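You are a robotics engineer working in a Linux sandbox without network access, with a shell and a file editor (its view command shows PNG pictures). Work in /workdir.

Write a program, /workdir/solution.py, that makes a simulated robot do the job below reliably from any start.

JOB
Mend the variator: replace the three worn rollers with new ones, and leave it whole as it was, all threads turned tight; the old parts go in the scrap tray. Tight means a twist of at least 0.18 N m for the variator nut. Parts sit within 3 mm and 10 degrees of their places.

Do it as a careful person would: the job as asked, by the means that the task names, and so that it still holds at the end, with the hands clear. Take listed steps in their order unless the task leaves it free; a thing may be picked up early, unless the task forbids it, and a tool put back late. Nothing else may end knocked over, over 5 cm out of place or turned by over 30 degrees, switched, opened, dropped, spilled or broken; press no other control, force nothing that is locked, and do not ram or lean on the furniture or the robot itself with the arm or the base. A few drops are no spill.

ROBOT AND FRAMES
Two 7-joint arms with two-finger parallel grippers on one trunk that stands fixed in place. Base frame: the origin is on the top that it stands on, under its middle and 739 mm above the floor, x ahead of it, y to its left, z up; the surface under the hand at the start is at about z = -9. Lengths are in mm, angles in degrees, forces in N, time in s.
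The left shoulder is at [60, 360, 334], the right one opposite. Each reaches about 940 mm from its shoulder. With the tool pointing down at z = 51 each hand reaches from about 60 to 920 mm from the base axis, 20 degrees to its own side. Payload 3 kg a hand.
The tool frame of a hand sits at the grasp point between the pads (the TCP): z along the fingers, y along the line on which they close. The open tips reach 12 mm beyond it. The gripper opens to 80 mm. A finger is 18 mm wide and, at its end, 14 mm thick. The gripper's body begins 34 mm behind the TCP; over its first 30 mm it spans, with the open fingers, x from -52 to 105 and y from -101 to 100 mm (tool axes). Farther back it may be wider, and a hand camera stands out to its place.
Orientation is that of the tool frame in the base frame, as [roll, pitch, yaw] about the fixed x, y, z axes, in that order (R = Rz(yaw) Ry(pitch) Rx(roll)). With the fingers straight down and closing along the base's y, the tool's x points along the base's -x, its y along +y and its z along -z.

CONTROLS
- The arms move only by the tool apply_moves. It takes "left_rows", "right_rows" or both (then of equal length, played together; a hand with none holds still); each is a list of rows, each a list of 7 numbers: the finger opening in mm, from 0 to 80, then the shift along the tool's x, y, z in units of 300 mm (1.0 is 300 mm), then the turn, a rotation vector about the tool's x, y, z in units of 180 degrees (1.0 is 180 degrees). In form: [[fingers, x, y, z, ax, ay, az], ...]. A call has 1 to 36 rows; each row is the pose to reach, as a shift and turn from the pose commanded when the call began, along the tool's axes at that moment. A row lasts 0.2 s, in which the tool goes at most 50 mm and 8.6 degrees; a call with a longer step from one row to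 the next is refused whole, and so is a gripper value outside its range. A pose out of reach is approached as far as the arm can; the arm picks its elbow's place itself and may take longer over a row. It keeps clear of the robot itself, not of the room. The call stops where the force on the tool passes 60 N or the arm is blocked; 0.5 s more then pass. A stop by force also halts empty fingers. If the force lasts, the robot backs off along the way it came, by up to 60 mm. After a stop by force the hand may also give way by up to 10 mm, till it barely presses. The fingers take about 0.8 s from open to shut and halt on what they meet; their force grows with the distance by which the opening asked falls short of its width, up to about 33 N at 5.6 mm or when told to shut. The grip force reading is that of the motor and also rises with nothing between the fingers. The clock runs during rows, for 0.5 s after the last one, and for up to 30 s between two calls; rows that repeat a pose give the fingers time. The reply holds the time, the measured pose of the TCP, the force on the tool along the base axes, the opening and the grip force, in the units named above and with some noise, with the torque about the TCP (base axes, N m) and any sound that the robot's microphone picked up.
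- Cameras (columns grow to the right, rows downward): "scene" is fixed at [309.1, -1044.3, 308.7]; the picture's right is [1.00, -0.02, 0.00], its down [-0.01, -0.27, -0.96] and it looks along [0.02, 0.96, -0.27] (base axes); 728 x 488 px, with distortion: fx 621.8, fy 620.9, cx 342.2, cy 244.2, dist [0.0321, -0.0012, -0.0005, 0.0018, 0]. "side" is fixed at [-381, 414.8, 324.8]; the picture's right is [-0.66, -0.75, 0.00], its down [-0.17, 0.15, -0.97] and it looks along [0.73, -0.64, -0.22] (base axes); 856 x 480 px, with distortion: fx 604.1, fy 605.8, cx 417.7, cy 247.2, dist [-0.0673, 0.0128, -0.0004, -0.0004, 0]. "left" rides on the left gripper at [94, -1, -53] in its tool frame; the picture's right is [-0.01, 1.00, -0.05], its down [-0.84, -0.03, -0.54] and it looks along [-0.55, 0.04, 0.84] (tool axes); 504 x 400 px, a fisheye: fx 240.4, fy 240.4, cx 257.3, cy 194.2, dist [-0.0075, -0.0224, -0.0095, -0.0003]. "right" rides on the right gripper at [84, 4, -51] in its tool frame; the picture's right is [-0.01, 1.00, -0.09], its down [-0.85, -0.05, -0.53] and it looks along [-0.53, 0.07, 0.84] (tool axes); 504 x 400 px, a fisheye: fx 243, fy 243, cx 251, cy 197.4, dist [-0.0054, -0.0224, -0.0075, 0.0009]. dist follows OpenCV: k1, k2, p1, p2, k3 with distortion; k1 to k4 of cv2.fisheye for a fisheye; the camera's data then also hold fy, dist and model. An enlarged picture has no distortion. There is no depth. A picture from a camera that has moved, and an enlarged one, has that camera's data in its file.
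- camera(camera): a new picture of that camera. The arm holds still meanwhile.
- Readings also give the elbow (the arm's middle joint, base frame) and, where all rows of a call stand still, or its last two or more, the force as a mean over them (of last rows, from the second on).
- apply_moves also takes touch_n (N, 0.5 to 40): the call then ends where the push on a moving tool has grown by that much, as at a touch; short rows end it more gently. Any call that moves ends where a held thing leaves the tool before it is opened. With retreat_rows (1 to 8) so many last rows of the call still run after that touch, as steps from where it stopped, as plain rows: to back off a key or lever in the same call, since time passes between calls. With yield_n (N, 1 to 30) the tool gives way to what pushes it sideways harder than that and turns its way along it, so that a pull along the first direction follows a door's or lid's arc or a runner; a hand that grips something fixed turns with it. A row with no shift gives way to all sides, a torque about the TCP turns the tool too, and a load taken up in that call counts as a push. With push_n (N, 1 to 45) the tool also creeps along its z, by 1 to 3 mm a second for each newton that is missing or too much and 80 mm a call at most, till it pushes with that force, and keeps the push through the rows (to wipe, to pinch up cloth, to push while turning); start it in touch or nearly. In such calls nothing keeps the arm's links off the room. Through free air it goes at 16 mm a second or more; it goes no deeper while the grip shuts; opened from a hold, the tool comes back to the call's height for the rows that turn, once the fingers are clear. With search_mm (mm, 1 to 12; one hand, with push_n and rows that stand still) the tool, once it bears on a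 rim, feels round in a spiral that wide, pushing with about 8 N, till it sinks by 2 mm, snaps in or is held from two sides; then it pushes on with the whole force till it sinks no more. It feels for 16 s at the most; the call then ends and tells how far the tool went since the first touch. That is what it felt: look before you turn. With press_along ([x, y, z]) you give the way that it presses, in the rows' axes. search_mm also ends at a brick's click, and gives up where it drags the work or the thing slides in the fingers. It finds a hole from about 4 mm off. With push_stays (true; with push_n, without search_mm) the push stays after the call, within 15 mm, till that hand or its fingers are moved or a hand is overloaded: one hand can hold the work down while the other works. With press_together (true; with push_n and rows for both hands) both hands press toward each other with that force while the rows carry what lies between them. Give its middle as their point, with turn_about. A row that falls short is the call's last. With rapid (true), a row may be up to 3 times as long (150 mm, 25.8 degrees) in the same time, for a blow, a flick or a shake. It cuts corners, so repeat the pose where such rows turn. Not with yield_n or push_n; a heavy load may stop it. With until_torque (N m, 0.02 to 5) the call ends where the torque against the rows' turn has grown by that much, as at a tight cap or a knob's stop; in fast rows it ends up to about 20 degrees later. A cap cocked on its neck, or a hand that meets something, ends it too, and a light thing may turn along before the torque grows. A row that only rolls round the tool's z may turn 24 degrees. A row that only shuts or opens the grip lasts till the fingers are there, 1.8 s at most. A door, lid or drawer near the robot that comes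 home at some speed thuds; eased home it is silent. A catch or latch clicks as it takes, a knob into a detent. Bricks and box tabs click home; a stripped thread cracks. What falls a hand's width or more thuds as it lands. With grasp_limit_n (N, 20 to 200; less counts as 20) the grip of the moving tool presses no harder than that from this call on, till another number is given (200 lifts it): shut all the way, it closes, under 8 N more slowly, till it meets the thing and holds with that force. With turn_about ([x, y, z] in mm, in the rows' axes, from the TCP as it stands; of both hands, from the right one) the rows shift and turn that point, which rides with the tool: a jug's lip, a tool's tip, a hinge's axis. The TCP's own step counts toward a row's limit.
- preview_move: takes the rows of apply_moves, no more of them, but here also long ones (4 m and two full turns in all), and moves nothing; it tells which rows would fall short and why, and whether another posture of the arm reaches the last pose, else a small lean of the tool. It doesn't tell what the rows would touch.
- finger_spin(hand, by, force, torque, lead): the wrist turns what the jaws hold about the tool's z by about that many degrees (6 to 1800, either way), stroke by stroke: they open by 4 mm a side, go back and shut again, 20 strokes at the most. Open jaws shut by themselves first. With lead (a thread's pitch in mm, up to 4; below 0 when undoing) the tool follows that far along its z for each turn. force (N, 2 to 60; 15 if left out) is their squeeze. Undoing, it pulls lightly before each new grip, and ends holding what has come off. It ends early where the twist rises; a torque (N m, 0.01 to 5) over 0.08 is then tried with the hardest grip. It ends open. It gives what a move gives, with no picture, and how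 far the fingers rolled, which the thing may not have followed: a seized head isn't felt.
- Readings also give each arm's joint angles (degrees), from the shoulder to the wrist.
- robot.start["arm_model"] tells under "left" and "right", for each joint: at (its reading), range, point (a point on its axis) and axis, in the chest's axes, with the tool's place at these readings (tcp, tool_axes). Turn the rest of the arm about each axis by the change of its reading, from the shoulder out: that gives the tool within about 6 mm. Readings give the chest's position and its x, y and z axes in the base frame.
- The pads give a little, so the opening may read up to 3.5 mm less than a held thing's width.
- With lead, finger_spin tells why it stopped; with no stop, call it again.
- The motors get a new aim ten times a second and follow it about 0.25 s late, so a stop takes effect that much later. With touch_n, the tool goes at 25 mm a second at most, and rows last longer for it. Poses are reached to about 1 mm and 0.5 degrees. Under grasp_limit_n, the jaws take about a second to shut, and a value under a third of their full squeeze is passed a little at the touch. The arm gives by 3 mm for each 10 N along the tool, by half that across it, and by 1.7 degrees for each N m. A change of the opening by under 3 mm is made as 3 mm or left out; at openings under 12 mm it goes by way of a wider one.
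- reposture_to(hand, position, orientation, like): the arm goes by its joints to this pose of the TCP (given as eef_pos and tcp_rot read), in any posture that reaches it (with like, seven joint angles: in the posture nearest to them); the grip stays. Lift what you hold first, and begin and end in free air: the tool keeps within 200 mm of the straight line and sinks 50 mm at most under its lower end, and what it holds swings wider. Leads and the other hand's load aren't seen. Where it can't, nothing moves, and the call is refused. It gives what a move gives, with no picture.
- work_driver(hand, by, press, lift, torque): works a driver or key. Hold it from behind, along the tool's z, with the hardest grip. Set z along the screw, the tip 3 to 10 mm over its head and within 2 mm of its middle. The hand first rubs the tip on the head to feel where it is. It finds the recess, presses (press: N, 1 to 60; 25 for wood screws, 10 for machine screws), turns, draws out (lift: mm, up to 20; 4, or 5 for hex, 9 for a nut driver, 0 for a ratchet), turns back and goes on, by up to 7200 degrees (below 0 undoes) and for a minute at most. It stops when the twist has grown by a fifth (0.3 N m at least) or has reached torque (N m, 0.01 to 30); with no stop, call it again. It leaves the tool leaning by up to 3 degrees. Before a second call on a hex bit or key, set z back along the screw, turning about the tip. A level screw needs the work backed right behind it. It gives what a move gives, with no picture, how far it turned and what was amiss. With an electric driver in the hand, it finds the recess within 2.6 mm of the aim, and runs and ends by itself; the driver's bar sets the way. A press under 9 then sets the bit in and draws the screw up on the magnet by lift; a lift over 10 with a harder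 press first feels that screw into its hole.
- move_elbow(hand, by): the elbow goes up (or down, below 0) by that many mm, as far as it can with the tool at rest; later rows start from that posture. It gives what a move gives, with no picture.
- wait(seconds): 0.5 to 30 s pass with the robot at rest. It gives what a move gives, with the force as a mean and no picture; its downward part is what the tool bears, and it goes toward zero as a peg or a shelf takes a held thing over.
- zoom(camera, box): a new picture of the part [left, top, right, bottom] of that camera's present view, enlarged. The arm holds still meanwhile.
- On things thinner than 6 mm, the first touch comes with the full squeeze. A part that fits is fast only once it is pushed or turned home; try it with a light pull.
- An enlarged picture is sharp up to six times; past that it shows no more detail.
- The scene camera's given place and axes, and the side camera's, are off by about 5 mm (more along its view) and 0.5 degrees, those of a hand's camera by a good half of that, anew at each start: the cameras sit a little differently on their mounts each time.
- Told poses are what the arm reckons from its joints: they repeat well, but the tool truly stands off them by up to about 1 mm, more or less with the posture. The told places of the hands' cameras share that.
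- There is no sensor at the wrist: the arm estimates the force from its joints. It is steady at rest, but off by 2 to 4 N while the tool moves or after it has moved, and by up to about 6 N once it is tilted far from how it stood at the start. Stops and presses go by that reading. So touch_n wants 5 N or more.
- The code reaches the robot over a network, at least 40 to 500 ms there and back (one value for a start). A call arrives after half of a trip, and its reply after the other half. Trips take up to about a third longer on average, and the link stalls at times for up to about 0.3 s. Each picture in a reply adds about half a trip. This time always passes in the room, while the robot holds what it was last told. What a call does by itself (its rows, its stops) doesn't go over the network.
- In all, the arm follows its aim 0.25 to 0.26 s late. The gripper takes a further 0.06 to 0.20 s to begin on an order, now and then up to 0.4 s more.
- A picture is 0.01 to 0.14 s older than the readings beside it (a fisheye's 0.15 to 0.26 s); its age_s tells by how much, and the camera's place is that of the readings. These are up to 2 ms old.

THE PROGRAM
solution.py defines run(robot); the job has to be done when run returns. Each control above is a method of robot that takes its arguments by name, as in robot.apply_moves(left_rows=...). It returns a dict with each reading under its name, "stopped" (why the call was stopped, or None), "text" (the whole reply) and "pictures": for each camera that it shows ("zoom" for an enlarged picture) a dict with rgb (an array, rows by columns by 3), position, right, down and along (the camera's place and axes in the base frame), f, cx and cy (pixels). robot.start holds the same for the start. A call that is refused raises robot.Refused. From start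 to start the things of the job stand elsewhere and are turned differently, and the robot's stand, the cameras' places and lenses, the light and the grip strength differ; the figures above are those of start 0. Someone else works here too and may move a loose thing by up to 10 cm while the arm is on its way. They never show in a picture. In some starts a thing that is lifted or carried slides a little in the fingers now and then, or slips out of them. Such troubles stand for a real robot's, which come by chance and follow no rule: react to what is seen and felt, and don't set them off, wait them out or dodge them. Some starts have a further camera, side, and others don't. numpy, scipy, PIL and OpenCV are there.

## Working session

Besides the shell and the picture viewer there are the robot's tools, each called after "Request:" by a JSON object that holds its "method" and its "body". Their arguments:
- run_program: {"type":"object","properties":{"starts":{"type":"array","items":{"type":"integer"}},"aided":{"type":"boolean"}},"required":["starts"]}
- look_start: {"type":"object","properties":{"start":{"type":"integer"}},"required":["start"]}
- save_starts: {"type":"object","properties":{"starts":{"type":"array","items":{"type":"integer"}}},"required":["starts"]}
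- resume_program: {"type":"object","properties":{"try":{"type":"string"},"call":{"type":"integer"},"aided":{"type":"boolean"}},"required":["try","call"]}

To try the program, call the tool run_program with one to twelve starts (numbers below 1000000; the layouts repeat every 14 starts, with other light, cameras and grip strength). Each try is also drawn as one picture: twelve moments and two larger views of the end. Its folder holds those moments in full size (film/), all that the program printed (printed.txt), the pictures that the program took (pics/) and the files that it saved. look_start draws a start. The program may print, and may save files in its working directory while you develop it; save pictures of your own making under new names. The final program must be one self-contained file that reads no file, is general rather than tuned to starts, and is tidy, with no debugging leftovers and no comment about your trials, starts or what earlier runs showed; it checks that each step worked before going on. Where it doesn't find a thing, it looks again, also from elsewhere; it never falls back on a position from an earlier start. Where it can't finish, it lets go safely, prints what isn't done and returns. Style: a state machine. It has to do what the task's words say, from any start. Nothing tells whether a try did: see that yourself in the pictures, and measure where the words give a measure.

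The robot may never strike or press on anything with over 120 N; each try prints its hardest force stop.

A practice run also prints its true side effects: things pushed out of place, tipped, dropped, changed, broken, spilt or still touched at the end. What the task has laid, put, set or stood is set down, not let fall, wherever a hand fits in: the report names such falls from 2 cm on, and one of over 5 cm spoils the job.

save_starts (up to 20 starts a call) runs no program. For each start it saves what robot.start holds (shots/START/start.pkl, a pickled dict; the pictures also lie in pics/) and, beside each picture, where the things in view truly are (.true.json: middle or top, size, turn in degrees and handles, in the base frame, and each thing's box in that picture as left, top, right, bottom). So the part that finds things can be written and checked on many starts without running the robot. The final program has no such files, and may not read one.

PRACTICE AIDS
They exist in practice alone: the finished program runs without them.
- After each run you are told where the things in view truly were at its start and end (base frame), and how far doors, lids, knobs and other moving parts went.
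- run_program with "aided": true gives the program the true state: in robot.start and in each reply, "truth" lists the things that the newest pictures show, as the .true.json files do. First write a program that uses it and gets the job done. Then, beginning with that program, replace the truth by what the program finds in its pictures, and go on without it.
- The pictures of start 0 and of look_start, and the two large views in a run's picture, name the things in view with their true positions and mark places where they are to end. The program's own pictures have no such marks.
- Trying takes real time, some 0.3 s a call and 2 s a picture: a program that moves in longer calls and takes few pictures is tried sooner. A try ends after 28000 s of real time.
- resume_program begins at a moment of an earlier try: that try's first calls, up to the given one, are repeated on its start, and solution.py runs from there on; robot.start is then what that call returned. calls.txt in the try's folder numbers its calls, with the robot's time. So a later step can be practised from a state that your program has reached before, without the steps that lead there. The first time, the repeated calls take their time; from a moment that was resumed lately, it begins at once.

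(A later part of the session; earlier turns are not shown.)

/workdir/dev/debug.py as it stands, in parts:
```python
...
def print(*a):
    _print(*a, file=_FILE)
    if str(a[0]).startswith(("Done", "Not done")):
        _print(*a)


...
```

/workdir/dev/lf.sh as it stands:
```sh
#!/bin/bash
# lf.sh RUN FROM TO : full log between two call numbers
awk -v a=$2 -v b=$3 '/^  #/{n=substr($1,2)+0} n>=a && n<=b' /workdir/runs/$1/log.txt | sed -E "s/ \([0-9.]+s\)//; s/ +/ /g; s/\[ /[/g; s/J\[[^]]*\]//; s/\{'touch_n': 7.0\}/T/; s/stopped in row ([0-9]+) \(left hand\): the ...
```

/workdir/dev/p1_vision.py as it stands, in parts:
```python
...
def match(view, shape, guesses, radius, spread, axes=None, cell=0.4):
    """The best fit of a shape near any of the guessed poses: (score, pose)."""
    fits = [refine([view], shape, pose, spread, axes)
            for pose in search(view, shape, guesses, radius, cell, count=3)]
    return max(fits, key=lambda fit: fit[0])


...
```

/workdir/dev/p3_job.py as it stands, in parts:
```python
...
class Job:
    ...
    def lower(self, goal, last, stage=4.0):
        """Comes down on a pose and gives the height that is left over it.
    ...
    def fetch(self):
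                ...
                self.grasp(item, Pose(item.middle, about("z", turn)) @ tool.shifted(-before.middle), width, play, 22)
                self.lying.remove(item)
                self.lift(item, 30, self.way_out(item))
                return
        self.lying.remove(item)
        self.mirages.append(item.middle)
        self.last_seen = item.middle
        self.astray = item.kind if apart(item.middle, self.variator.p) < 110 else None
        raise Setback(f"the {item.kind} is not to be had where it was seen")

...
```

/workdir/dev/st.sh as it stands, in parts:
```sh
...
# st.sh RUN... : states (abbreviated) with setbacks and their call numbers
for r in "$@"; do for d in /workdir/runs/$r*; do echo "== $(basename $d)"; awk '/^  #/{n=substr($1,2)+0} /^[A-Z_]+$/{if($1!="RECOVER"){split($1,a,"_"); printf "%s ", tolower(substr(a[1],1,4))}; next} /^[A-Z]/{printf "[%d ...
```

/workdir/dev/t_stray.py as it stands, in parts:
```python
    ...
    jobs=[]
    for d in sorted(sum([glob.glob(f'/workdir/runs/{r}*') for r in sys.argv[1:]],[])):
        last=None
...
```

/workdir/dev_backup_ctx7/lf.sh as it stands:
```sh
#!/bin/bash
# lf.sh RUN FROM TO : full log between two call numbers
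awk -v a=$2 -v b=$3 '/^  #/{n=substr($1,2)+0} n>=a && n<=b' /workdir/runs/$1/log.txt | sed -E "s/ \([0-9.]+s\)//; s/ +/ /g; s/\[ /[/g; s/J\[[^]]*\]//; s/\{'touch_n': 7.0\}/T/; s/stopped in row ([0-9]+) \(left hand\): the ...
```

Request:
{"method": "run_program", "body": {"starts": [115,116,117,118,119,120,121,122,123,124,111,113], "aided": true}}

```text
start 115: the program ran to its end; ended at 1201 s after 768 calls; force stops 0; side effects: none; picture: runs/030_start115/film.png
truly, at the start (base frame, mm): variator pulley middle [310.0, -182.0, 44.0], turned -120.0 degrees; cream roller middle [217.0, 185.0, 15.0], turned -162.0 degrees; cream roller middle [201.0, 215.0, 15.0], turned -177.0 degrees; cream roller middle [293.0, -153.0, 42.0], turned 120.0 degrees; cream roller middle [205.0, 116.0, 15.0], turned -177.0 degrees; ramp plate middle [310.0, -182.0, 57.0], turned -120.0 degrees; starter gear middle [310.0, -182.0, 70.0], turned -120.0 degrees; thick washer middle [310.0, -182.0, 77.0], turned -120.0 degrees; variator nut middle [310.0, -182.0, 84.0], turned -120.0 degrees; worn roller middle [277.0, -182.0, 42.0], turned -180.0 degrees; scrap tray top [384.0, -371.0, 1.0], turned -70.0 degrees; scrap tray middle [384.0, -371.0, 15.0], turned -70.0 degrees; variator leaflet middle [592.0, -64.0, 131.0], turned -84.0 degrees; black rag middle [498.0, 202.0, 13.0], its own corners [[549.0, 250.0, 9.0], [504.0, 234.0, -3.0], [532.0, 213.0, 20.0], [546.0, 200.0, -3.0]], 23% lying open; red towel middle [618.0, -441.0, 17.0], its own corners [[632.0, -440.0, -3.0], [508.0, -400.0, 0.0], [594.0, -514.0, 1.0], [690.0, -444.0, -3.0]], 20% lying open; blue roller board middle [288.0, 139.0, 6.0], turned -87.0 degrees
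truly, at the end (base frame, mm): variator pulley middle [316.0, -180.0, 44.0], turned -120.0 degrees; cream roller middle [332.0, -151.0, 42.0], turned -120.0 degrees; cream roller middle [283.0, -180.0, 42.0], turned 0.0 degrees; cream roller middle [300.0, -152.0, 42.0], turned 120.0 degrees; cream roller middle [333.0, -208.0, 42.0], turned 120.0 degrees; ramp plate middle [316.0, -180.0, 57.0], turned -120.0 degrees; starter gear middle [316.0, -180.0, 70.0], turned -45.0 degrees; thick washer middle [316.0, -180.0, 77.0], turned -60.0 degrees; variator nut middle [316.0, -180.0, 84.0], turned 17.0 degrees; worn roller middle [400.0, -415.0, 11.0], turned 114.0 degrees; worn roller middle [384.0, -375.0, 11.0], turned 114.0 degrees; worn roller middle [371.0, -340.0, 11.0], turned 114.0 degrees; scrap tray top [384.0, -371.0, 1.0], turned -70.0 degrees; scrap tray middle [384.0, -371.0, 15.0], turned -70.0 degrees; variator leaflet middle [592.0, -64.0, 131.0], turned -84.0 degrees; blue roller board middle [288.0, 139.0, 6.0], turned -87.0 degrees
Done: the variator is mended.

start 116: the program ran to its end; ended at 453 s after 266 calls; force stops 0; side effects: none; picture: runs/030_start116/film.png
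truly, at the start (base frame, mm): variator pulley middle [358.0, -187.0, 39.0], turned -60.0 degrees; cream roller middle [168.0, 121.0, 11.0], turned -170.0 degrees; cream roller middle [172.0, 155.0, 11.0], turned -170.0 degrees; cream roller middle [189.0, 59.0, 11.0], turned -170.0 degrees; ramp plate middle [358.0, -187.0, 52.0], turned -60.0 degrees; starter gear middle [358.0, -187.0, 64.0], turned -60.0 degrees; thick washer middle [358.0, -187.0, 71.0], turned -60.0 degrees; variator nut middle [358.0, -187.0, 81.0], turned -147.0 degrees; scrap tray top [390.0, -472.0, -4.0], turned -53.0 degrees; variator leaflet middle [586.0, -125.0, 130.0], turned -79.0 degrees; scrap tray middle [390.0, -472.0, 10.0], turned -53.0 degrees; black rag middle [450.0, 172.0, 9.0], its own corners [[497.0, 223.0, 5.0], [453.0, 204.0, -7.0], [483.0, 185.0, 16.0], [498.0, 173.0, -7.0]], 23% lying open; blue roller board middle [267.0, 93.0, 2.0], turned -80.0 degrees; red towel middle [621.0, -460.0, 13.0], its own corners [[635.0, -458.0, -7.0], [508.0, -428.0, -4.0], [603.0, -534.0, -4.0], [693.0, -457.0, -7.0]], 20% lying open
truly, at the end (base frame, mm): variator pulley middle [358.0, -187.0, 39.0], turned -60.0 degrees; cream roller middle [168.0, 121.0, 11.0], turned -170.0 degrees; cream roller middle [172.0, 155.0, 11.0], turned -170.0 degrees; cream roller middle [189.0, 59.0, 11.0], turned -170.0 degrees; ramp plate middle [358.0, -187.0, 52.0], turned -60.0 degrees; starter gear middle [358.0, -187.0, 64.0], turned -60.0 degrees; thick washer middle [358.0, -187.0, 71.0], turned -60.0 degrees; variator nut middle [341.0, -163.0, 59.0], turned -2.0 degrees; scrap tray top [390.0, -472.0, -4.0], turned -53.0 degrees; variator leaflet middle [586.0, -125.0, 130.0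], turned -79.0 degrees; blue roller board middle [267.0, 93.0, 2.0], turned -80.0 degrees; scrap tray middle [390.0, -472.0, 10.0], turned -53.0 degrees; black rag middle [450.0, 172.0, 9.0], its own corners [[497.0, 223.0, 5.0], [453.0, 204.0, -7.0], [483.0, 185.0, 16.0], [498.0, 173.0, -7.0]], 23% lying open; red towel middle [621.0, -460.0, 13.0], its own corners [[635.0, -458.0, -7.0], [508.0, -428.0, -4.0], [603.0, -534.0, -4.0], [693.0, -457.0, -7.0]], 20% lying open
Not done: the worn rollers are not all in the scrap tray; the new rollers are not all in their seats; not back on the shaft: nut; the nut is not tightened.

start 117: the program ran to its end; ended at 366 s after 257 calls; force stops 0; side effects: none; picture: runs/030_start117/film.png
truly, at the start (base frame, mm): variator pulley middle [342.0, -175.0, 44.0], turned -77.0 degrees; cream roller middle [197.0, 239.0, 16.0], turned -171.0 degrees; cream roller middle [205.0, 190.0, 16.0], turned 5.0 degrees; cream roller middle [213.0, 142.0, 16.0], turned -173.0 degrees; ramp plate middle [342.0, -175.0, 58.0], turned -77.0 degrees; starter gear middle [342.0, -175.0, 71.0], turned -77.0 degrees; thick washer middle [342.0, -175.0, 78.0], turned -77.0 degrees; variator nut middle [342.0, -175.0, 85.0], turned -77.0 degrees; scrap tray top [441.0, -347.0, 1.0], turned -74.0 degrees; variator leaflet middle [631.0, -64.0, 139.0], turned -84.0 degrees; scrap tray middle [441.0, -347.0, 13.0], turned -74.0 degrees; black rag middle [540.0, 257.0, 14.0], its own corners [[590.0, 305.0, 9.0], [546.0, 289.0, -3.0], [574.0, 269.0, 21.0], [588.0, 255.0, -3.0]], 23% lying open; red towel middle [666.0, -385.0, 17.0], its own corners [[679.0, -384.0, -2.0], [555.0, -345.0, 0.0], [642.0, -458.0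, 1.0], [737.0, -387.0, -2.0]], 20% lying open; blue roller board middle [293.0, 175.0, 7.0], turned -81.0 degrees
truly, at the end (base frame, mm): variator pulley middle [329.0, -144.0, 44.0], turned -70.0 degrees; cream roller middle [197.0, 239.0, 16.0], turned -171.0 degrees; cream roller middle [205.0, 190.0, 16.0], turned 5.0 degrees; cream roller middle [213.0, 142.0, 16.0], turned -173.0 degrees; ramp plate middle [329.0, -143.0, 58.0], turned -71.0 degrees; starter gear middle [329.0, -144.0, 71.0], turned -70.0 degrees; thick washer middle [329.0, -143.0, 78.0], turned -71.0 degrees; variator nut middle [425.0, -143.0, 2.0], turned -9.0 degrees; scrap tray top [441.0, -347.0, 1.0], turned -74.0 degrees; scrap tray middle [441.0, -347.0, 13.0], turned -74.0 degrees; variator leaflet middle [631.0, -64.0, 139.0], turned -84.0 degrees; blue roller board middle [293.0, 175.0, 7.0], turned -81.0 degrees; red towel middle [666.0, -385.0, 17.0], its own corners [[679.0, -384.0, -2.0], [555.0, -345.0, 0.0], [642.0, -458.0, 1.0], [737.0, -387.0, -2.0]], 20% lying open
Not done: the worn rollers are not all in the scrap tray; the new rollers are not all in their seats; the nut is not tightened.

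start 118: the program ran to its end; ended at 1128 s after 1188 calls; force stops 0; side effects: va worn2 was dropped, not set down; va nut was dropped, not set down; picture: runs/030_start118/film.png
truly, at the start (base frame, mm): variator pulley middle [221.0, -147.0, 38.0], turned -124.0 degrees; cream roller middle [231.0, 233.0, 10.0], turned -160.0 degrees; cream roller middle [243.0, 273.0, 10.0], turned -177.0 degrees; cream roller middle [254.0, 162.0, 10.0], turned 176.0 degrees; ramp plate middle [221.0, -147.0, 51.0], turned -124.0 degrees; starter gear middle [221.0, -147.0, 64.0], turned -124.0 degrees; thick washer middle [221.0, -147.0, 70.0], turned -124.0 degrees; variator nut middle [221.0, -147.0, 80.0], turned 135.0 degrees; scrap tray top [386.0, -321.0, -5.0], turned -85.0 degrees; variator leaflet middle [616.0, -42.0, 128.0], turned -89.0 degrees; scrap tray middle [386.0, -321.0, 9.0], turned -85.0 degrees; red towel middle [607.0, -418.0, 12.0], its own corners [[620.0, -418.0, -8.0], [499.0, -371.0, -5.0], [579.0, -489.0, -4.0], [678.0, -425.0, -8.0]], 20% lying open; black rag middle [522.0, 231.0, 8.0], its own corners [[575.0, 275.0, 4.0], [529.0, 262.0, -8.0], [556.0, 240.0, 16.0], [569.0, 226.0, -8.0]], 23% lying open; blue roller board middle [334.0, 199.0, 1.0], turned -84.0 degrees
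truly, at the end (base frame, mm): variator pulley middle [262.0, -84.0, 38.0], turned -123.0 degrees; cream roller middle [245.0, -110.0, 36.0], turned -123.0 degrees; cream roller middle [231.0, 233.0, 10.0], turned -160.0 degrees; cream roller middle [294.0, -86.0, 36.0], turned -3.0 degrees; cream roller middle [243.0, 273.0, 10.0], turned -177.0 degrees; cream roller middle [248.0, -55.0, 36.0], turned 117.0 degrees; cream roller middle [254.0, 162.0, 10.0], turned 176.0 degrees; ramp plate middle [423.0, -152.0, 0.0], turned -61.0 degrees; starter gear middle [338.0, 30.0, -4.0], turned 37.0 degrees; thick washer middle [287.0, 4.0, -6.0], turned -74.0 degrees; variator nut middle [190.0, 29.0, -4.0], turned -50.0 degrees; worn roller middle [394.0, -375.0, 5.0], turned 117.0 degrees; worn roller middle [384.0, -324.0, 5.0], turned 116.0 degrees; worn roller middle [371.0, -364.0, 5.0], turned 149.0 degrees; scrap tray top [386.0, -322.0, -5.0], turned -85.0 degrees; scrap tray middle [386.0, -322.0, 9.0], turned -85.0 degrees
Not done: the worn rollers are not all in the scrap tray; the new rollers are not all in their seats; not back on the shaft: plate, gear, washer, nut; the nut is not tightened.

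start 119: the program ran to its end; ended at 807 s after 540 calls; force stops 0; side effects: none; picture: runs/030_start119/film.png
truly, at the start (base frame, mm): variator pulley middle [217.0, -245.0, 40.0], turned -72.0 degrees; cream roller middle [200.0, 210.0, 13.0], turned -175.0 degrees; cream roller middle [210.0, 148.0, 13.0], turned 177.0 degrees; cream roller middle [208.0, 117.0, 13.0], turned -174.0 degrees; cream roller middle [196.0, -268.0, 38.0], turned -132.0 degrees; ramp plate middle [217.0, -245.0, 52.0], turned -72.0 degrees; starter gear middle [217.0, -245.0, 65.0], turned -72.0 degrees; thick washer middle [217.0, -245.0, 71.0], turned -72.0 degrees; variator nut middle [217.0, -245.0, 78.0], turned -72.0 degrees; worn roller middle [226.0, -274.0, 38.0], turned -72.0 degrees; scrap tray top [404.0, -444.0, -1.0], turned -87.0 degrees; variator leaflet middle [606.0, -99.0, 136.0], turned -85.0 degrees; scrap tray middle [404.0, -444.0, 13.0], turned -87.0 degrees; red towel middle [666.0, -436.0, 15.0], its own corners [[679.0, -435.0, -4.0], [553.0, -401.0, -2.0], [646.0, -510.0, -1.0], [737.0, -435.0, -4.0]], 20% lying open; black rag middle [510.0, 200.0, 12.0], its own corners [[558.0, 250.0, 7.0], [515.0, 232.0, -4.0], [544.0, 213.0, 19.0], [558.0, 200.0, -4.0]], 23% lying open
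truly, at the end (base frame, mm): variator pulley middle [336.0, -146.0, 40.0], turned -71.0 degrees; cream roller middle [297.0, 30.0, 5.0], turned 150.0 degrees; cream roller middle [366.0, -153.0, 38.0], turned -11.0 degrees; cream roller middle [210.0, 148.0, 13.0], turned 177.0 degrees; cream roller middle [326.0, -118.0, 38.0], turned 109.0 degrees; cream roller middle [208.0, 117.0, 13.0], turned -174.0 degrees; cream roller middle [316.0, -170.0, 38.0], turned -131.0 degrees; ramp plate middle [245.0, -24.0, 3.0], turned -105.0 degrees; starter gear middle [335.0, 67.0, 8.0], turned -97.0 degrees; thick washer middle [195.0, -108.0, -3.0], turned -53.0 degrees; variator nut middle [336.0, -15.0, 0.0], turned -40.0 degrees; worn roller middle [370.0, -393.0, 9.0], turned -152.0 degrees; worn roller middle [407.0, -412.0, 9.0], turned 123.0 degrees; worn roller middle [383.0, -439.0, 9.0], turned 113.0 degrees; scrap tray top [404.0, -450.0, -1.0], turned -88.0 degrees; variator leaflet middle [606.0, -99.0, 136.0], turned -85.0 degrees
Not done: the new rollers are not all in their seats; not back on the shaft: plate, gear, washer, nut; the nut is not tightened.

start 120: the program ran to its end; ended at 499 s after 327 calls; force stops 0; side effects: va ramp is still touched; picture: runs/030_start120/film.png
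truly, at the start (base frame, mm): variator pulley middle [326.0, -196.0, 43.0], turned -60.0 degrees; cream roller middle [341.0, -223.0, 41.0], turned -60.0 degrees; cream roller middle [167.0, 126.0, 16.0], turned -175.0 degrees; cream roller middle [180.0, 178.0, 16.0], turned -174.0 degrees; cream roller middle [168.0, 95.0, 16.0], turned -162.0 degrees; ramp plate middle [326.0, -196.0, 56.0], turned -60.0 degrees; starter gear middle [326.0, -196.0, 68.0], turned -60.0 degrees; thick washer middle [326.0, -196.0, 74.0], turned -60.0 degrees; variator nut middle [326.0, -196.0, 81.0], turned -60.0 degrees; worn roller middle [311.0, -223.0, 41.0], turned -120.0 degrees; scrap tray top [292.0, -402.0, 3.0], turned -108.0 degrees; variator leaflet middle [580.0, -157.0, 139.0], turned -83.0 degrees; red towel middle [580.0, -494.0, 19.0], its own corners [[593.0, -495.0, 0.0], [472.0, -447.0, 2.0], [551.0, -566.0, 3.0], [651.0, -502.0, 0.0]], 20% lying open; black rag middle [498.0, 155.0, 16.0], its own corners [[551.0, 199.0, 11.0], [505.0, 186.0, -1.0], [532.0, 164.0, 23.0], [545.0, 149.0, -1.0]], 23% lying open; scrap tray middle [292.0, -402.0, 18.0], turned -108.0 degrees
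truly, at the end (base frame, mm): variator pulley middle [362.0, -174.0, 43.0], turned -42.0 degrees; cream roller middle [385.0, -194.0, 42.0], turned -42.0 degrees; cream roller middle [167.0, 126.0, 16.0], turned -175.0 degrees; cream roller middle [369.0, -144.0, 42.0], turned 78.0 degrees; cream roller middle [180.0, 178.0, 16.0], turned -174.0 degrees; cream roller middle [333.0, -183.0, 42.0], turned -162.0 degrees; cream roller middle [168.0, 95.0, 16.0], turned -162.0 degrees; ramp plate middle [300.0, -45.0, 178.0], turned 20.0 degrees; starter gear middle [186.0, -28.0, 3.0], turned 37.0 degrees; thick washer middle [181.0, -96.0, 1.0], turned 66.0 degrees; variator nut middle [295.0, -1.0, 8.0], turned -161.0 degrees; worn roller middle [339.0, -153.0, 42.0], turned 138.0 degrees; worn roller middle [391.0, -164.0, 42.0], turned 18.0 degrees; worn roller middle [355.0, -204.0, 42.0], turned -102.0 degrees; scrap tray top [292.0, -402.0, 3.0], turned -108.0 degrees; blue roller board middle [266.0, 112.0, 8.0], turned -84.0 degrees
Not done: the worn rollers are not all in the scrap tray; the new rollers are not all in their seats; not back on the shaft: plate, gear, washer, nut; the nut is not tightened.

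start 121: the program ran to its end; ended at 1441 s after 1157 calls; force stops 0; side effects: va worn1 was dropped, not set down; picture: runs/030_start121/film.png
truly, at the start (base frame, mm): variator pulley middle [188.0, -124.0, 39.0], turned -43.0 degrees; cream roller middle [247.0, 219.0, 12.0], turned -171.0 degrees; cream roller middle [239.0, 267.0, 12.0], turned -171.0 degrees; cream roller middle [254.0, 172.0, 12.0], turned -171.0 degrees; ramp plate middle [188.0, -124.0, 53.0], turned -43.0 degrees; starter gear middle [188.0, -124.0, 65.0], turned -43.0 degrees; thick washer middle [188.0, -124.0, 72.0], turned -43.0 degrees; variator nut middle [188.0, -124.0, 79.0], turned 46.0 degrees; scrap tray top [337.0, -337.0, -3.0], turned -99.0 degrees; red towel middle [583.0, -423.0, 14.0], its own corners [[596.0, -424.0, -6.0], [477.0, -370.0, -3.0], [551.0, -493.0, -3.0], [653.0, -434.0, -6.0]], 20% lying open; black rag middle [531.0, 229.0, 10.0], its own corners [[586.0, 271.0, 6.0], [540.0, 260.0, -6.0], [566.0, 237.0, 17.0], [578.0, 222.0, -6.0]], 23% lying open; variator leaflet middle [632.0, -96.0, 129.0], turned -87.0 degrees; scrap tray middle [337.0, -337.0, 10.0], turned -99.0 degrees
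truly, at the end (base frame, mm): variator pulley middle [259.0, -75.0, 39.0], turned -43.0 degrees; cream roller middle [283.0, -97.0, 38.0], turned -43.0 degrees; cream roller middle [248.0, 219.0, 12.0], turned -171.0 degrees; cream roller middle [266.0, -44.0, 38.0], turned 77.0 degrees; cream roller middle [240.0, 266.0, 12.0], turned -171.0 degrees; cream roller middle [229.0, -85.0, 38.0], turned -162.0 degrees; cream roller middle [255.0, 171.0, 12.0], turned -171.0 degrees; ramp plate middle [429.0, -6.0, 1.0], turned 110.0 degrees; starter gear middle [356.0, -192.0, -2.0], turned 1.0 degrees; thick washer middle [316.0, 34.0, -4.0], turned 10.0 degrees; variator nut middle [204.0, 85.0, -2.0], turned -142.0 degrees; worn roller middle [335.0, -338.0, 7.0], turned 112.0 degrees; worn roller middle [299.0, -310.0, 7.0], turned -126.0 degrees; worn roller middle [329.0, -378.0, 7.0], turned 112.0 degrees; scrap tray top [337.0, -338.0, -3.0], turned -99.0 degrees; blue roller board middle [333.0, 203.0, 3.0], turned -81.0 degrees
Not done: the worn rollers are not all in the scrap tray; the new rollers are not all in their seats; not back on the shaft: plate, gear, washer, nut; the nut is not tightened.

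start 122: the program ran to its end; ended at 1388 s after 928 calls; force stops 0; side effects: none; picture: runs/030_start122/film.png
truly, at the start (base frame, mm): variator pulley middle [354.0, -174.0, 42.0], turned -92.0 degrees; cream roller middle [148.0, 78.0, 16.0], turned -168.0 degrees; cream roller middle [113.0, 121.0, 16.0], turned -155.0 degrees; cream roller middle [161.0, 33.0, 16.0], turned -164.0 degrees; ramp plate middle [354.0, -174.0, 55.0], turned -92.0 degrees; starter gear middle [354.0, -174.0, 67.0], turned -92.0 degrees; thick washer middle [354.0, -174.0, 74.0], turned -92.0 degrees; variator nut middle [354.0, -174.0, 84.0], turned -149.0 degrees; scrap tray top [390.0, -431.0, 2.0], turned -55.0 degrees; scrap tray middle [390.0, -431.0, 17.0], turned -55.0 degrees; red towel middle [639.0, -493.0, 18.0], its own corners [[653.0, -491.0, -1.0], [526.0, -461.0, 1.0], [621.0, -567.0, 2.0], [711.0, -490.0, -1.0]], 20% lying open; variator leaflet middle [624.0, -130.0, 135.0], turned -75.0 degrees; black rag middle [467.0, 138.0, 15.0], its own corners [[513.0, 189.0, 10.0], [470.0, 171.0, -2.0], [500.0, 152.0, 22.0], [515.0, 139.0, -2.0]], 23% lying open; blue roller board middle [232.0, 73.0, 7.0], turned -74.0 degrees
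truly, at the end (base frame, mm): variator pulley middle [353.0, -173.0, 42.0], turned 78.0 degrees; cream roller middle [330.0, -153.0, 41.0], turned -42.0 degrees; cream roller middle [347.0, -203.0, 41.0], turned -102.0 degrees; cream roller middle [383.0, -164.0, 41.0], turned -162.0 degrees; ramp plate middle [353.0, -173.0, 55.0], turned 78.0 degrees; starter gear middle [353.0, -173.0, 67.0], turned 71.0 degrees; thick washer middle [354.0, -173.0, 74.0], turned -74.0 degrees; variator nut middle [353.0, -173.0, 80.0], turned -162.0 degrees; worn roller middle [403.0, -421.0, 12.0], turned 112.0 degrees; worn roller middle [364.0, -406.0, 12.0], turned 112.0 degrees; worn roller middle [373.0, -459.0, 12.0], turned 113.0 degrees; scrap tray top [391.0, -432.0, 2.0], turned -55.0 degrees; variator leaflet middle [624.0, -130.0, 135.0], turned -75.0 degrees; blue roller board middle [232.0, 73.0, 7.0], turned -74.0 degrees; scrap tray middle [391.0, -432.0, 17.0], turned -55.0 degrees; black rag middle [467.0, 138.0, 15.0], its own corners [[513.0, 189.0, 10.0], [470.0, 171.0, -2.0], [500.0, 152.0, 22.0], [515.0, 139.0, -2.0]], 23% lying open
Done: the variator is mended.

start 123: the program ran to its end; ended at 960 s after 684 calls; force stops 0; side effects: va nut was dropped, not set down; picture: runs/030_start123/film.png
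truly, at the start (base frame, mm): variator pulley middle [160.0, -135.0, 40.0], turned -87.0 degrees; cream roller middle [212.0, 229.0, 13.0], turned -175.0 degrees; cream roller middle [216.0, 182.0, 13.0], turned -175.0 degrees; cream roller middle [201.0, 138.0, 13.0], turned -170.0 degrees; ramp plate middle [160.0, -135.0, 53.0], turned -87.0 degrees; starter gear middle [160.0, -135.0, 65.0], turned -87.0 degrees; thick washer middle [160.0, -135.0, 72.0], turned -87.0 degrees; variator nut middle [160.0, -135.0, 81.0], turned 43.0 degrees; scrap tray top [355.0, -344.0, -1.0], turned -91.0 degrees; variator leaflet middle [589.0, -73.0, 132.0], turned -88.0 degrees; scrap tray middle [355.0, -344.0, 12.0], turned -91.0 degrees; black rag middle [543.0, 209.0, 12.0], its own corners [[595.0, 254.0, 7.0], [550.0, 240.0, -5.0], [577.0, 218.0, 19.0], [591.0, 204.0, -5.0]], 23% lying open; red towel middle [639.0, -439.0, 15.0], its own corners [[652.0, -439.0, -4.0], [530.0, -393.0, -2.0], [611.0, -510.0, -1.0], [710.0, -444.0, -4.0]], 20% lying open; blue roller board middle [298.0, 162.0, 4.0], turned -85.0 degrees; blue work t-shirt middle [447.0, 434.0, 39.0], its own corners (two of the hem, then the upper outer ends) [[427.0, 525.0, -2.0], [466.0, 426.0, -4.0], [309.0, 497.0, 7.0], [497.0, 509.0, -4.0]], the middle of its top edge [429.0, 320.0, 0.0], 12% lying open
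truly, at the end (base frame, mm): variator pulley middle [254.0, -76.0, 40.0], turned -101.0 degrees; cream roller middle [247.0, -106.0, 38.0], turned -101.0 degrees; cream roller middle [107.0, 290.0, 4.0], turned 1.0 degrees; cream roller middle [283.0, -66.0, 38.0], turned 19.0 degrees; cream roller middle [277.0, -96.0, 38.0], turned 139.0 degrees; cream roller middle [230.0, -56.0, 38.0], turned 139.0 degrees; cream roller middle [259.0, -45.0, 38.0], turned -101.0 degrees; ramp plate middle [392.0, -192.0, 3.0], turned -61.0 degrees; starter gear middle [347.0, 136.0, 8.0], turned -83.0 degrees; thick washer middle [338.0, 87.0, 6.0], turned -85.0 degrees; variator nut middle [258.0, -10.0, 11.0], turned 41.0 degrees; worn roller middle [358.0, -351.0, 8.0], turned 111.0 degrees; worn roller middle [358.0, -391.0, 8.0], turned 113.0 degrees; worn roller middle [358.0, -309.0, 8.0], turned 113.0 degrees; scrap tray top [355.0, -344.0, -1.0], turned -91.0 degrees; variator leaflet middle [589.0, -73.0, 132.0], turned -88.0 degrees
Not done: the new rollers are not all in their seats; not back on the shaft: plate, gear, washer, nut; the nut is not tightened.

start 124: the program ran to its end; ended at 428 s after 242 calls; force stops 0; side effects: none; picture: runs/030_start124/film.png
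truly, at the start (base frame, mm): variator pulley middle [280.0, -88.0, 42.0], turned -117.0 degrees; cream roller middle [240.0, 260.0, 16.0], turned 166.0 degrees; cream roller middle [229.0, 215.0, 16.0], turned -10.0 degrees; cream roller middle [251.0, 305.0, 16.0], turned 166.0 degrees; ramp plate middle [280.0, -88.0, 55.0], turned -117.0 degrees; starter gear middle [280.0, -88.0, 67.0], turned -117.0 degrees; thick washer middle [280.0, -88.0, 74.0], turned -117.0 degrees; variator nut middle [280.0, -88.0, 83.0], turned 170.0 degrees; scrap tray top [324.0, -326.0, 2.0], turned -64.0 degrees; variator leaflet middle [603.0, -18.0, 122.0], turned -94.0 degrees; red towel middle [568.0, -367.0, 18.0], its own corners [[581.0, -369.0, -1.0], [465.0, -310.0, 1.0], [533.0, -436.0, 2.0], [638.0, -381.0, -1.0]], 20% lying open; black rag middle [544.0, 287.0, 15.0], its own corners [[600.0, 326.0, 10.0], [554.0, 317.0, -1.0], [579.0, 293.0, 22.0], [590.0, 277.0, -1.0]], 23% lying open; scrap tray middle [324.0, -326.0, 15.0], turned -64.0 degrees; blue roller board middle [310.0, 214.0, 7.0], turned -104.0 degrees
truly, at the end (base frame, mm): variator pulley middle [281.0, -89.0, 42.0], turned -117.0 degrees; cream roller middle [240.0, 260.0, 16.0], turned 166.0 degrees; cream roller middle [229.0, 215.0, 16.0], turned -10.0 degrees; cream roller middle [251.0, 305.0, 16.0], turned 166.0 degrees; ramp plate middle [281.0, -89.0, 55.0], turned -117.0 degrees; starter gear middle [380.0, 62.0, 2.0], turned -96.0 degrees; thick washer middle [354.0, 9.0, 0.0], turned -147.0 degrees; variator nut middle [290.0, 46.0, 3.0], turned -160.0 degrees; scrap tray top [324.0, -326.0, 2.0], turned -64.0 degrees; scrap tray middle [324.0, -326.0, 15.0], turned -64.0 degrees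; variator leaflet middle [603.0, -18.0, 122.0], turned -94.0 degrees; blue roller board middle [310.0, 214.0, 7.0], turned -104.0 degrees; red towel middle [568.0, -367.0, 18.0], its own corners [[581.0, -369.0, -1.0], [465.0, -310.0, 1.0], [533.0, -436.0, 2.0], [638.0, -381.0, -1.0]], 20% lying open
Not done: the worn rollers are not all in the scrap tray; the new rollers are not all in their seats; not back on the shaft: plate, gear, washer, nut; the nut is not tightened.

start 111: the program ran to its end; ended at 1258 s after 1086 calls; force stops 0; side effects: none; picture: runs/030_start111/film.png
truly, at the start (base frame, mm): variator pulley middle [368.0, -235.0, 42.0], turned -79.0 degrees; cream roller middle [212.0, 188.0, 15.0], turned -154.0 degrees; cream roller middle [243.0, 132.0, 15.0], turned -161.0 degrees; cream roller middle [213.0, 221.0, 15.0], turned -161.0 degrees; ramp plate middle [368.0, -235.0, 55.0], turned -79.0 degrees; starter gear middle [368.0, -235.0, 67.0], turned -79.0 degrees; thick washer middle [368.0, -235.0, 74.0], turned -79.0 degrees; variator nut middle [368.0, -235.0, 82.0], turned -123.0 degrees; scrap tray top [405.0, -405.0, 1.0], turned -87.0 degrees; variator leaflet middle [639.0, -66.0, 123.0], turned -74.0 degrees; scrap tray middle [405.0, -405.0, 14.0], turned -87.0 degrees; black rag middle [492.0, 210.0, 14.0], its own corners [[541.0, 259.0, 10.0], [497.0, 241.0, -2.0], [526.0, 222.0, 21.0], [540.0, 209.0, -2.0]], 23% lying open; red towel middle [645.0, -427.0, 18.0], its own corners [[658.0, -426.0, -2.0], [532.0, -391.0, 1.0], [624.0, -501.0, 1.0], [716.0, -427.0, -2.0]], 20% lying open; blue roller board middle [312.0, 175.0, 7.0], turned -71.0 degrees
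truly, at the end (base frame, mm): variator pulley middle [376.0, -216.0, 42.0], turned -87.0 degrees; cream roller middle [378.0, -247.0, 40.0], turned -87.0 degrees; cream roller middle [404.0, -230.0, 41.0], turned -27.0 degrees; cream roller middle [212.0, 188.0, 15.0], turned -154.0 degrees; cream roller middle [374.0, -184.0, 41.0], turned 93.0 degrees; cream roller middle [243.0, 132.0, 15.0], turned -161.0 degrees; cream roller middle [213.0, 221.0, 15.0], turned -161.0 degrees; ramp plate middle [378.0, -66.0, 5.0], turned -105.0 degrees; starter gear middle [208.0, -66.0, 1.0], turned -97.0 degrees; thick washer middle [286.0, -43.0, 0.0], turned -102.0 degrees; variator nut middle [269.0, -88.0, 2.0], turned 140.0 degrees; worn roller middle [405.0, -369.0, 11.0], turned 114.0 degrees; worn roller middle [534.0, -345.0, 7.0], turned 93.0 degrees; worn roller middle [405.0, -410.0, 11.0], turned 114.0 degrees; scrap tray top [405.0, -405.0, 1.0], turned -87.0 degrees; variator leaflet middle [639.0, -66.0, 123.0], turned -74.0 degrees
Not done: the worn rollers are not all in the scrap tray; the new rollers are not all in their seats; not back on the shaft: plate, gear, washer, nut; the nut is not tightened.

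start 113: the program ran to its end; ended at 248 s after 195 calls; force stops 0; side effects: none; picture: runs/030_start113/film.png
truly, at the start (base frame, mm): variator pulley middle [376.0, -170.0, 39.0], turned -26.0 degrees; cream roller middle [191.0, 128.0, 11.0], turned -161.0 degrees; cream roller middle [374.0, -139.0, 37.0], turned 94.0 degrees; cream roller middle [196.0, 174.0, 11.0], turned -170.0 degrees; cream roller middle [208.0, 76.0, 11.0], turned -162.0 degrees; cream roller middle [378.0, -201.0, 37.0], turned -86.0 degrees; ramp plate middle [376.0, -170.0, 51.0], turned -26.0 degrees; starter gear middle [376.0, -170.0, 64.0], turned -26.0 degrees; thick washer middle [376.0, -170.0, 70.0], turned -26.0 degrees; variator nut middle [376.0, -170.0, 77.0], turned -26.0 degrees; worn roller middle [348.0, -156.0, 37.0], turned 154.0 degrees; worn roller middle [350.0, -187.0, 37.0], turned -146.0 degrees; scrap tray top [379.0, -419.0, -2.0], turned -98.0 degrees; variator leaflet middle [591.0, -102.0, 136.0], turned -80.0 degrees; black rag middle [485.0, 193.0, 11.0], its own corners [[533.0, 243.0, 6.0], [490.0, 225.0, -6.0], [519.0, 206.0, 18.0], [533.0, 193.0, -6.0]], 23% lying open; scrap tray middle [379.0, -419.0, 12.0], turned -98.0 degrees
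truly, at the end (base frame, mm): variator pulley middle [376.0, -170.0, 39.0], turned -26.0 degrees; cream roller middle [191.0, 128.0, 11.0], turned -161.0 degrees; cream roller middle [374.0, -139.0, 37.0], turned 94.0 degrees; cream roller middle [196.0, 174.0, 11.0], turned -170.0 degrees; cream roller middle [208.0, 76.0, 11.0], turned -162.0 degrees; cream roller middle [378.0, -200.0, 37.0], turned -86.0 degrees; ramp plate middle [376.0, -170.0, 51.0], turned -26.0 degrees; starter gear middle [376.0, -170.0, 64.0], turned -26.0 degrees; thick washer middle [377.0, -170.0, 70.0], turned -27.0 degrees; variator nut middle [382.0, -165.0, 82.0], turned 147.0 degrees; worn roller middle [348.0, -156.0, 37.0], turned 154.0 degrees; worn roller middle [350.0, -187.0, 37.0], turned -146.0 degrees; scrap tray top [379.0, -419.0, -2.0], turned -98.0 degrees; variator leaflet middle [591.0, -102.0, 136.0], turned -80.0 degrees; scrap tray middle [379.0, -419.0, 12.0], turned -98.0 degrees; blue roller board middle [278.0, 119.0, 3.0], turned -72.0 degrees
Not done: the worn rollers are not all in the scrap tray; the new rollers are not all in their seats; the nut is not tightened.
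```

```bash
cd /workdir; cat > dev/st.py <<'E'
"""st.py RUN : states with setbacks; repeats are folded"""
import sys,glob,re
from collections import Counter
for d in sorted(sum([glob.glob(f'/workdir/runs/{r}*') for r in sys.argv[1:]],[])):
    out=[]; n=0; seen=Counter(); skip=False
    for l in open(d+'/log.txt'):
        l=l.rstrip()
        if l.startswith('  #'): n=int(l.split()[0][1:])
        elif re.fullmatch('[A-Z_]+',l):
            if l!='RECOVER': out.append(l if l=='FALSE' else l.split('_')[0][:4].lower())
        elif re.match('[A-Z]',l):
            if 'was dropped' in l and any('->' in o for o in out[-2:]): out.pop() if 'held up' in out[-1] else 0; continue
            key=re.sub(r'[-\d. ]+','',l) if not l.startswith('INJECT') else l
            seen[key]+=1
            if seen[key]>2:
                while out and not out[-1].startswith(('[','+')): out.pop()
                out.append('+'); continue
            l=l.replace('the ','').replace('INJECT ','').replace(' is not to be had where it was seen',' N.A.').replace(' roller','')
            out.append(f'[{n} {l[:8] if l.startswith(("Not done","Done")) else l}]')
    s=' '.join(out).replace('+ ','+')
    for a,b in (('undo lay take lay take lay take lay insp','OPEN'),('make surv ',''),('meas surv ','m '),('extr scra extr scra extr scra','3X'),('hunt fetc seat insp fetc seat insp fetc seat insp','3S'),('fetc put fetc put fetc put','3P'),('fetc star run tigh','N')): s=s.replace(a,b)
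    print('==',d.split('start')[-1],s)
E
python3 dev/st.py 030
```

```text
== 111 slid m undo lay [104 nut r20 z135 -> [(1, 92, 0)]] rumm undo [141 nut r0 z115 -> [(1, 92, 0)]] rumm undo lay take lay take lay [218 gear r27 z135 -> [(0, 69, 0)]] rumm take lay take lay insp extr scra [289 worn r27 z185 -> [(37, 44, 138)]] rumm fetc [313 FETCH: fingers met something beside worn] fetc [315 FETCH: worn N.A.] rumm [327 ORACLE 0.75 t38] fetc [342 FETCH: fingers met something beside worn] +fetc scra [367 SCRAP: left arm was held up] [368 The worn was dropped.] rumm extr scra extr scra hunt [480 HUNT: worn is not in sight] rumm hunt [553 HUNT: worn is not in sight] +++++++[1086 Not done]
== 113 m undo lay [101 nut r15 z135 -> [(0, 93, 0)]] rumm undo [133 UNDO_NUT: fingers missed nut] [136 RECOVER: left arm was held up] undo [142 UNDO_NUT: nut is not seen on shaft] undo [148 UNDO_NUT: nut is not seen on shaft] +++++++[195 Not done]
== 115 slid m undo lay [117 nut r51 z135 -> [(39, 62, 0)]] rumm fetc lay take lay [165 washer r27 z135 -> [(1, 79, 0)]] rumm take lay [195 washer r0 z135 -> [(1, 79, 0)]] +rumm take lay take lay take lay insp 3X hunt fetc seat insp fetc seat insp hunt fetc seat insp fetc put [479 PUT_ON: plate does not go into its place] put fetc put [526 gear r57 z135 -> [(108, 3, 0)]] rumm fetc put fetc [586 FETCH: fingers missed washer] fetc [593 FETCH: washer N.A.] hunt fetc put N slid [768 Done: va]
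== 116 m undo lay [97 nut r63 z135 -> [(29, 66, 90)]] rumm [112 ORACLE 0.36 t45] fetc [117 FETCH: nut N.A.] rumm [130 ORACLE 0.36 t45] fetc [135 FETCH: nut N.A.] ++++++++++++++[266 Not done]
== 117 slid m undo lay [118 nut r0 z135 -> [(0, 96, 0)]] rumm undo [150 UNDO_NUT: fingers missed nut] undo [158 UNDO_NUT: variator is not where it was] surv slid undo [195 UNDO_NUT: fingers missed nut] undo [204 UNDO_NUT: nut is not seen on shaft] undo [210 UNDO_NUT: nut is not seen on shaft] +++++++[257 Not done]
== 118 slid m undo lay [113 nut r69 z135 -> [(133, 4, 180)]] rumm FALSE take lay [143 washer r99 z135 -> [(84, 8, 150)]] rumm take lay [173 gear r50 z135 -> [(136, 4, 180)]] +rumm FALSE take lay insp 3X [263 worn r237 z135 -> []] hunt [331 HUNT: worn is not in sight] rumm hunt [406 HUNT: worn is not in sight] rumm hunt fetc [472 FETCH: worn N.A.] +rumm hunt fetc [617 FETCH: worn N.A.] ++++++++[1188 Not done]
== 119 slid m OPEN extr scra [186 worn r39 z135 -> [(30, 42, 90)]] rumm extr scra [215 worn r95 z135 -> [(203, 6, 0)]] rumm extr scra extr scra hunt fetc [279 FETCH: worn N.A.] hunt [343 HUNT: worn is not in sight] rumm hunt fetc scra hunt fetc seat [409 new r28 z135 -> [(180, 9, 90)]] rumm FALSE fetc [423 FETCH: new N.A.] rumm FALSE fetc [437 FETCH: new N.A.] +++++++[540 Not done]
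== 120 slid m undo lay [127 nut r12 z135 -> [(1, 93, 0)]] rumm undo lay [166 nut r31 z135 -> [(185, 8, 90)]] rumm hunt take lay take lay [224 gear r26 z135 -> [(0, 68, 0)]] +rumm take lay [256 gear r0 z135 -> [(0, 68, 0)]] +rumm take lay take lay [304 LAY_DOWN: place for plate is not flat] lay [306 LAY_DOWN: there is no free place for plate] lay [308 LAY_DOWN: there is no free place for plate] +++++++[324 LEAVE: there is no free place for plate] [326 LEAVE: there is no free place for plate] [327 Not done]
== 121 slid m undo lay [113 nut r21 z135 -> [(169, 4, 180)]] rumm hunt take lay take lay [171 gear r49 z135 -> [(151, 4, 0)]] rumm hunt take lay insp extr scra [235 worn r254 z144 -> [(237, 13, 90)]] extr scra extr scra [273 worn r29 z135 -> [(31, 44, 90)]] rumm extr scra hunt fetc [376 FETCH: fingers met something beside worn] fetc [388 FETCH: fingers met something beside worn] fetc [395 FETCH: worn N.A.] hunt [460 HUNT: worn is not in sight] +++fetc [549 FETCH: worn N.A.] hunt [613 HUNT: worn is not in sight] ++++++++++[1157 Not done]
== 122 m undo lay [99 nut r48 z135 -> [(29, 59, 0)]] rumm fetc lay [130 nut r57 z135 -> [(33, 59, 0)]] rumm fetc lay take lay [179 washer r56 z135 -> [(150, 1, 0)]] +rumm hunt take [215 gear r0 z100 -> [(0, 68, 0)]] rumm take lay take lay insp extr scra extr scra [304 worn r6 z135 -> [(30, 42, 90)]] rumm extr scra extr scra hunt fetc seat [380 new r7 z135 -> [(380, 17, 90), (40, 50, 102)]] rumm fetc seat [413 new r19 z172 -> [(380, 17, 90), (131, 6, 0)]] rumm FALSE fetc [427 FETCH: new N.A.] rumm FALSE fetc seat insp fetc seat insp fetc lay fetc lay fetc seat insp fetc put fetc put [622 gear r49 z135 -> [(114, 3, 180)]] rumm fetc put fetc put [687 washer r0 z135 -> [(33, 57, 0)]] rumm fetc put N [870 TIGHTEN: nut is not tight yet] tigh [928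 Done: va]
== 123 slid m undo lay [103 nut r92 z135 -> [(68, 15, 0)]] rumm take lay take lay take lay insp 3X hunt fetc seat [257 new r51 z135 -> [(169, 9, 90)]] rumm FALSE fetc [283 FETCH: fingers missed new] fetc [298 FETCH: new N.A.] rumm FALSE fetc [322 FETCH: fingers missed new] fetc [347 FETCH: fingers met something beside new] fetc [349 FETCH: new N.A.] rumm FALSE fetc seat insp fetc seat [404 new r291 z92 -> [(395, 8, 90), (169, 9, 90)]] +++rumm FALSE hunt fetc seat insp rumm hunt [560 HUNT: new is not in sight] +rumm hunt [639 HUNT: new is not in sight] +++[684 Not done]
== 124 m undo lay take lay take lay take [148 TAKE_OFF: left arm was held up] [149 The plate was dropped.] rumm [155 RUMMAGE: variator is not where it was] surv rumm [167 RUMMAGE: variator is not where it was] +++++++[242 Not done]
```

```bash
cd /workdir; dev/lf.sh 030_start120 297 305 120; echo; dev/lf.sh 030_start115 455 479 130; echo; dev/lf.sh 030_start115 578 593 130; dev/lf.sh 030_start124 146 155 130 | grep -E "m[0-9]|left the"
```

```text
 #297 a4 [361.6 -172.8 71.1] y-133.0 l0.2 w34.2 F[0.4 -1.1 1.5] Mz-0.12  T 
 #298 a3 [361.7 -174.7 67.4] y-133.0 l-0.3 w34.2 F[-0.2 -1. 0.5] Mz0.0  T 
 #299 a2 [361.6 -174.8 67.5] y-133.0 l-0.3 w25.5 F[-0.1 -1. 0.9] Mz0.01  
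 #300 a11 [362.2 -174.6 116.6] y-133.0 l-0.3 w25.5 F[-0.3 0.4 -1.1] Mz-0.14  
LAY_DOWN
 #302 a13 [283.5 -47.4 58.5] y-69.8 l-0.0 w25.5 F[0. 0.4 -0.1] Mz-0.01  
 #303 a3 [284.4 -46.6 42.1] y-69.8 l-0.5 w25.5 F[-0.9 -1. -0.2] Mz-0.08  
 #304 a19 [284.7 -45.9 31.6] y-69.8 l-0.5 w25.5 F[1.1 -0.8 -1. ] Mz-0.09  T STOP11
LAY_DOWN: the place for the plate is not flat
RECOVER
 #305 a2 [284.6 -46.2 32. ] y-69.8 l-0.5 w25.5 F[1.1 -0.8 -1. ] Mz-0.09  

 #455 a3 [341.8 -152.6 105.8] y-83.1 l0.3 w25.9 F[1.1 3.4 -2.5] Mz0.04  T 
 #456 a2 [341.8 -152.6 105.4] y-83.1 l0.3 w25.9 F[1.3 3.1 -2.4] Mz0.04  
 #457 a3 [341.8 -152.7 101.6] y-83.1 l0.3 w25.9 F[1.3 3.2 -2.1] Mz0.04  T 
 #458 a3 [342.7 -152.1 98.7] y-82.8 l0.0 w25.9 F[0.8 2.9 -2. ] Mz0.1  T 
 #459 a3 [342.6 -152.2 95. ] y-82.8 l0.0 w25.9 F[0.5 3.3 -0.6] Mz-0.11  T 
 #460 a3 [341.9 -152.8 91.1] y-83.3 l0.5 w25.9 F[1.4 3. 0.1] Mz0.05  T 
 #461 a3 [341.7 -152.6 87.3] y-83.3 l0.6 w25.9 F[1.4 2. 0.9] Mz-0.05  T 
 #462 a3 [341.9 -152.4 84.4] y-82.7 l0.0 w25.9 F[2.1 2.3 1.3] Mz-0.08  T 
 #463 a3 [342.4 -152.5 80.9] y-83.2 l0.2 w25.9 F[1.2 2.4 0.6] Mz0.01  T 
 #464 v91 m120 load<line_up 0.58 at [342. -152.3 62.6] off [-0. 0.4 0.3] yaw -125.6 tilt 1.0
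 #465 a2 [341.9 -153. 79.5] y-76.9 l-0.0 w25.9 F[1.1 2. 2. ] Mz0.02  
 #466 a2 [341.7 -152.8 77.5] y-76.9 l-0.3 w25.9 F[1.1 2.5 3.3] Mz-0.04  T 
 #467 a3 [341.8 -152.9 77.2] y-77.0 l-0.2 w25.9 F[1.3 3.1 3.1] Mz-0.06  T STOP3
 #468 a2 [341.9 -152.8 81.9] y-77.4 l-0.3 w25.9 F[2. 3.4 0.2] Mz-0.16  
 #469 a3 [341.7 -152.7 78.9] y-78.0 l-0.4 w25.9 F[1.7 3.2 1.3] Mz-0.03  T 
 #470 a3 [341.7 -152.8 77.5] y-78.0 l-0.3 w25.9 F[1.5 2.6 1.3] Mz-0.11  T STOP3
 #471 a2 [341.7 -152.7 81.7] y-76.0 l-0.1 w25.9 F[1.1 3.1 -0.1] Mz-0.18  
 #472 a3 [342.2 -152.6 79.1] y-75.9 l-0.3 w25.9 F[0.7 2.9 1.5] Mz-0.02  T 
 #473 a3 [341.6 -153.2 77.3] y-75.9 l-0.3 w25.9 F[1.2 3.3 2.9] Mz0.02  T STOP3
 #474 a2 [342.5 -153. 82. ] y-78.7 l-0.2 w25.9 F[1.1 2.9 -2.1] Mz-0.15  
 #475 a3 [342.1 -152.8 78.7] y-78.6 l-0.2 w25.9 F[1.1 3.5 -0.6] Mz-0.01  T 
 #476 a3 [341.9 -153. 77.1] y-79.2 l-0.2 w25.9 F[1.2 3.3 0.1] Mz-0.11  T STOP3
 #477 a2 [342. -152.5 82.2] y-74.7 l-0.3 w25.9 F[2.3 2.4 -1.5] Mz-0.26  
 #478 a3 [341.8 -152.8 78.7] y-74.7 l-0.3 w25.9 F[2.3 2.7 -0.1] Mz-0.04  T 
 #479 a3 [341.9 -153.2 77.2] y-74.7 l-0.3 w25.9 F[2.7 3.3 0.6] Mz0.02  T STOP3
PUT_ON: the plate does not go into its place
RECOVER

 #578 a15 [226.6 62.2 69.8] y-70.6 l0.3 w46.1 F[2.9 2.4 1.2] Mz0.03  
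 #579 a2 [226.6 62.7 69.8] y-70.6 l0.3 w35.3 F[3.1 2. 0.7] Mz-0.08  
 #580 v108 m136 lying<fetch 0.98 at [226.4 60.5 4.4] off [0.7 -1.8 -1.8] yaw -101.3 tilt 1.7
 #581 a2 [226.6 62.7 69.8] y-70.6 l0.3 w35.3 F[3.1 2.1 0.6] Mz-0.07  
 #582 a3 [225.9 62. 41.3] y-70.6 l-0.3 w35.3 F[0.7 2.2 0.9] Mz-0.09  
 #583 a6 [225.7 62.3 33.7] y-70.6 l0.4 w35.3 F[0.2 2.3 1.5] Mz-0.03  T 
 #584 a5 [225.6 62. 26.8] y-70.3 l0.0 w35.3 F[1.8 3.9 1.8] Mz-0.02  T 
 #585 a6 [226.1 61.6 18.9] y-70.3 l0.0 w35.3 F[1. 3.3 1.4] Mz0.07  T 
 #586 a2 [226.1 61.7 18.9] y-70.8 l0.0 w0.0 F[0.6 3.1 1.7] Mz0.05  
FETCH: the fingers missed the washer
RECOVER
 #587 a2 [226.1 61.6 18.9] y-70.8 l0.0 w0.0 F[0.5 3.1 1.7] Mz0.06  
 #588 a2 [226.1 61.6 18.9] y-70.8 l0.0 w6.1 F[0.5 3.1 1.7] Mz0.04  
 #589 a20 [225.6 62.3 132.1] y-70.8 l0.0 w6.1 F[2.4 2.5 -0.9] Mz-0.17  
FETCH
 #591 a11 [226.2 62.2 69.2] y-114.2 l0.0 w6.1 F[1.1 2.8 1.1] Mz0.13  
 #592 a2 [226.1 62.2 69.3] y-114.2 l0.0 w36.0 F[1.1 2.8 1.1] Mz0.17  
 #593 v109 m137 lying<fetch 0.05 at [228.3 61.6 -2.7] off [2.5 -0.5 -8.8] yaw -101.5 tilt 0.5
FETCH: the washer is not to be had where it was seen
RECOVER
 #148 a11 [280.7 -89. 115.1] y-81.0 l0.1 w0.0 F[0.1 0.2 -0.7] Mz-0.07  stopped in row 11 (left hand): the held thing left the tool
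 #155 v22 m22 variator<visit_shaft 0.48 at [280.6 -88.9 -1. ] off [0.4 0.3 0.4] yaw -116.7 tilt 0.2
```

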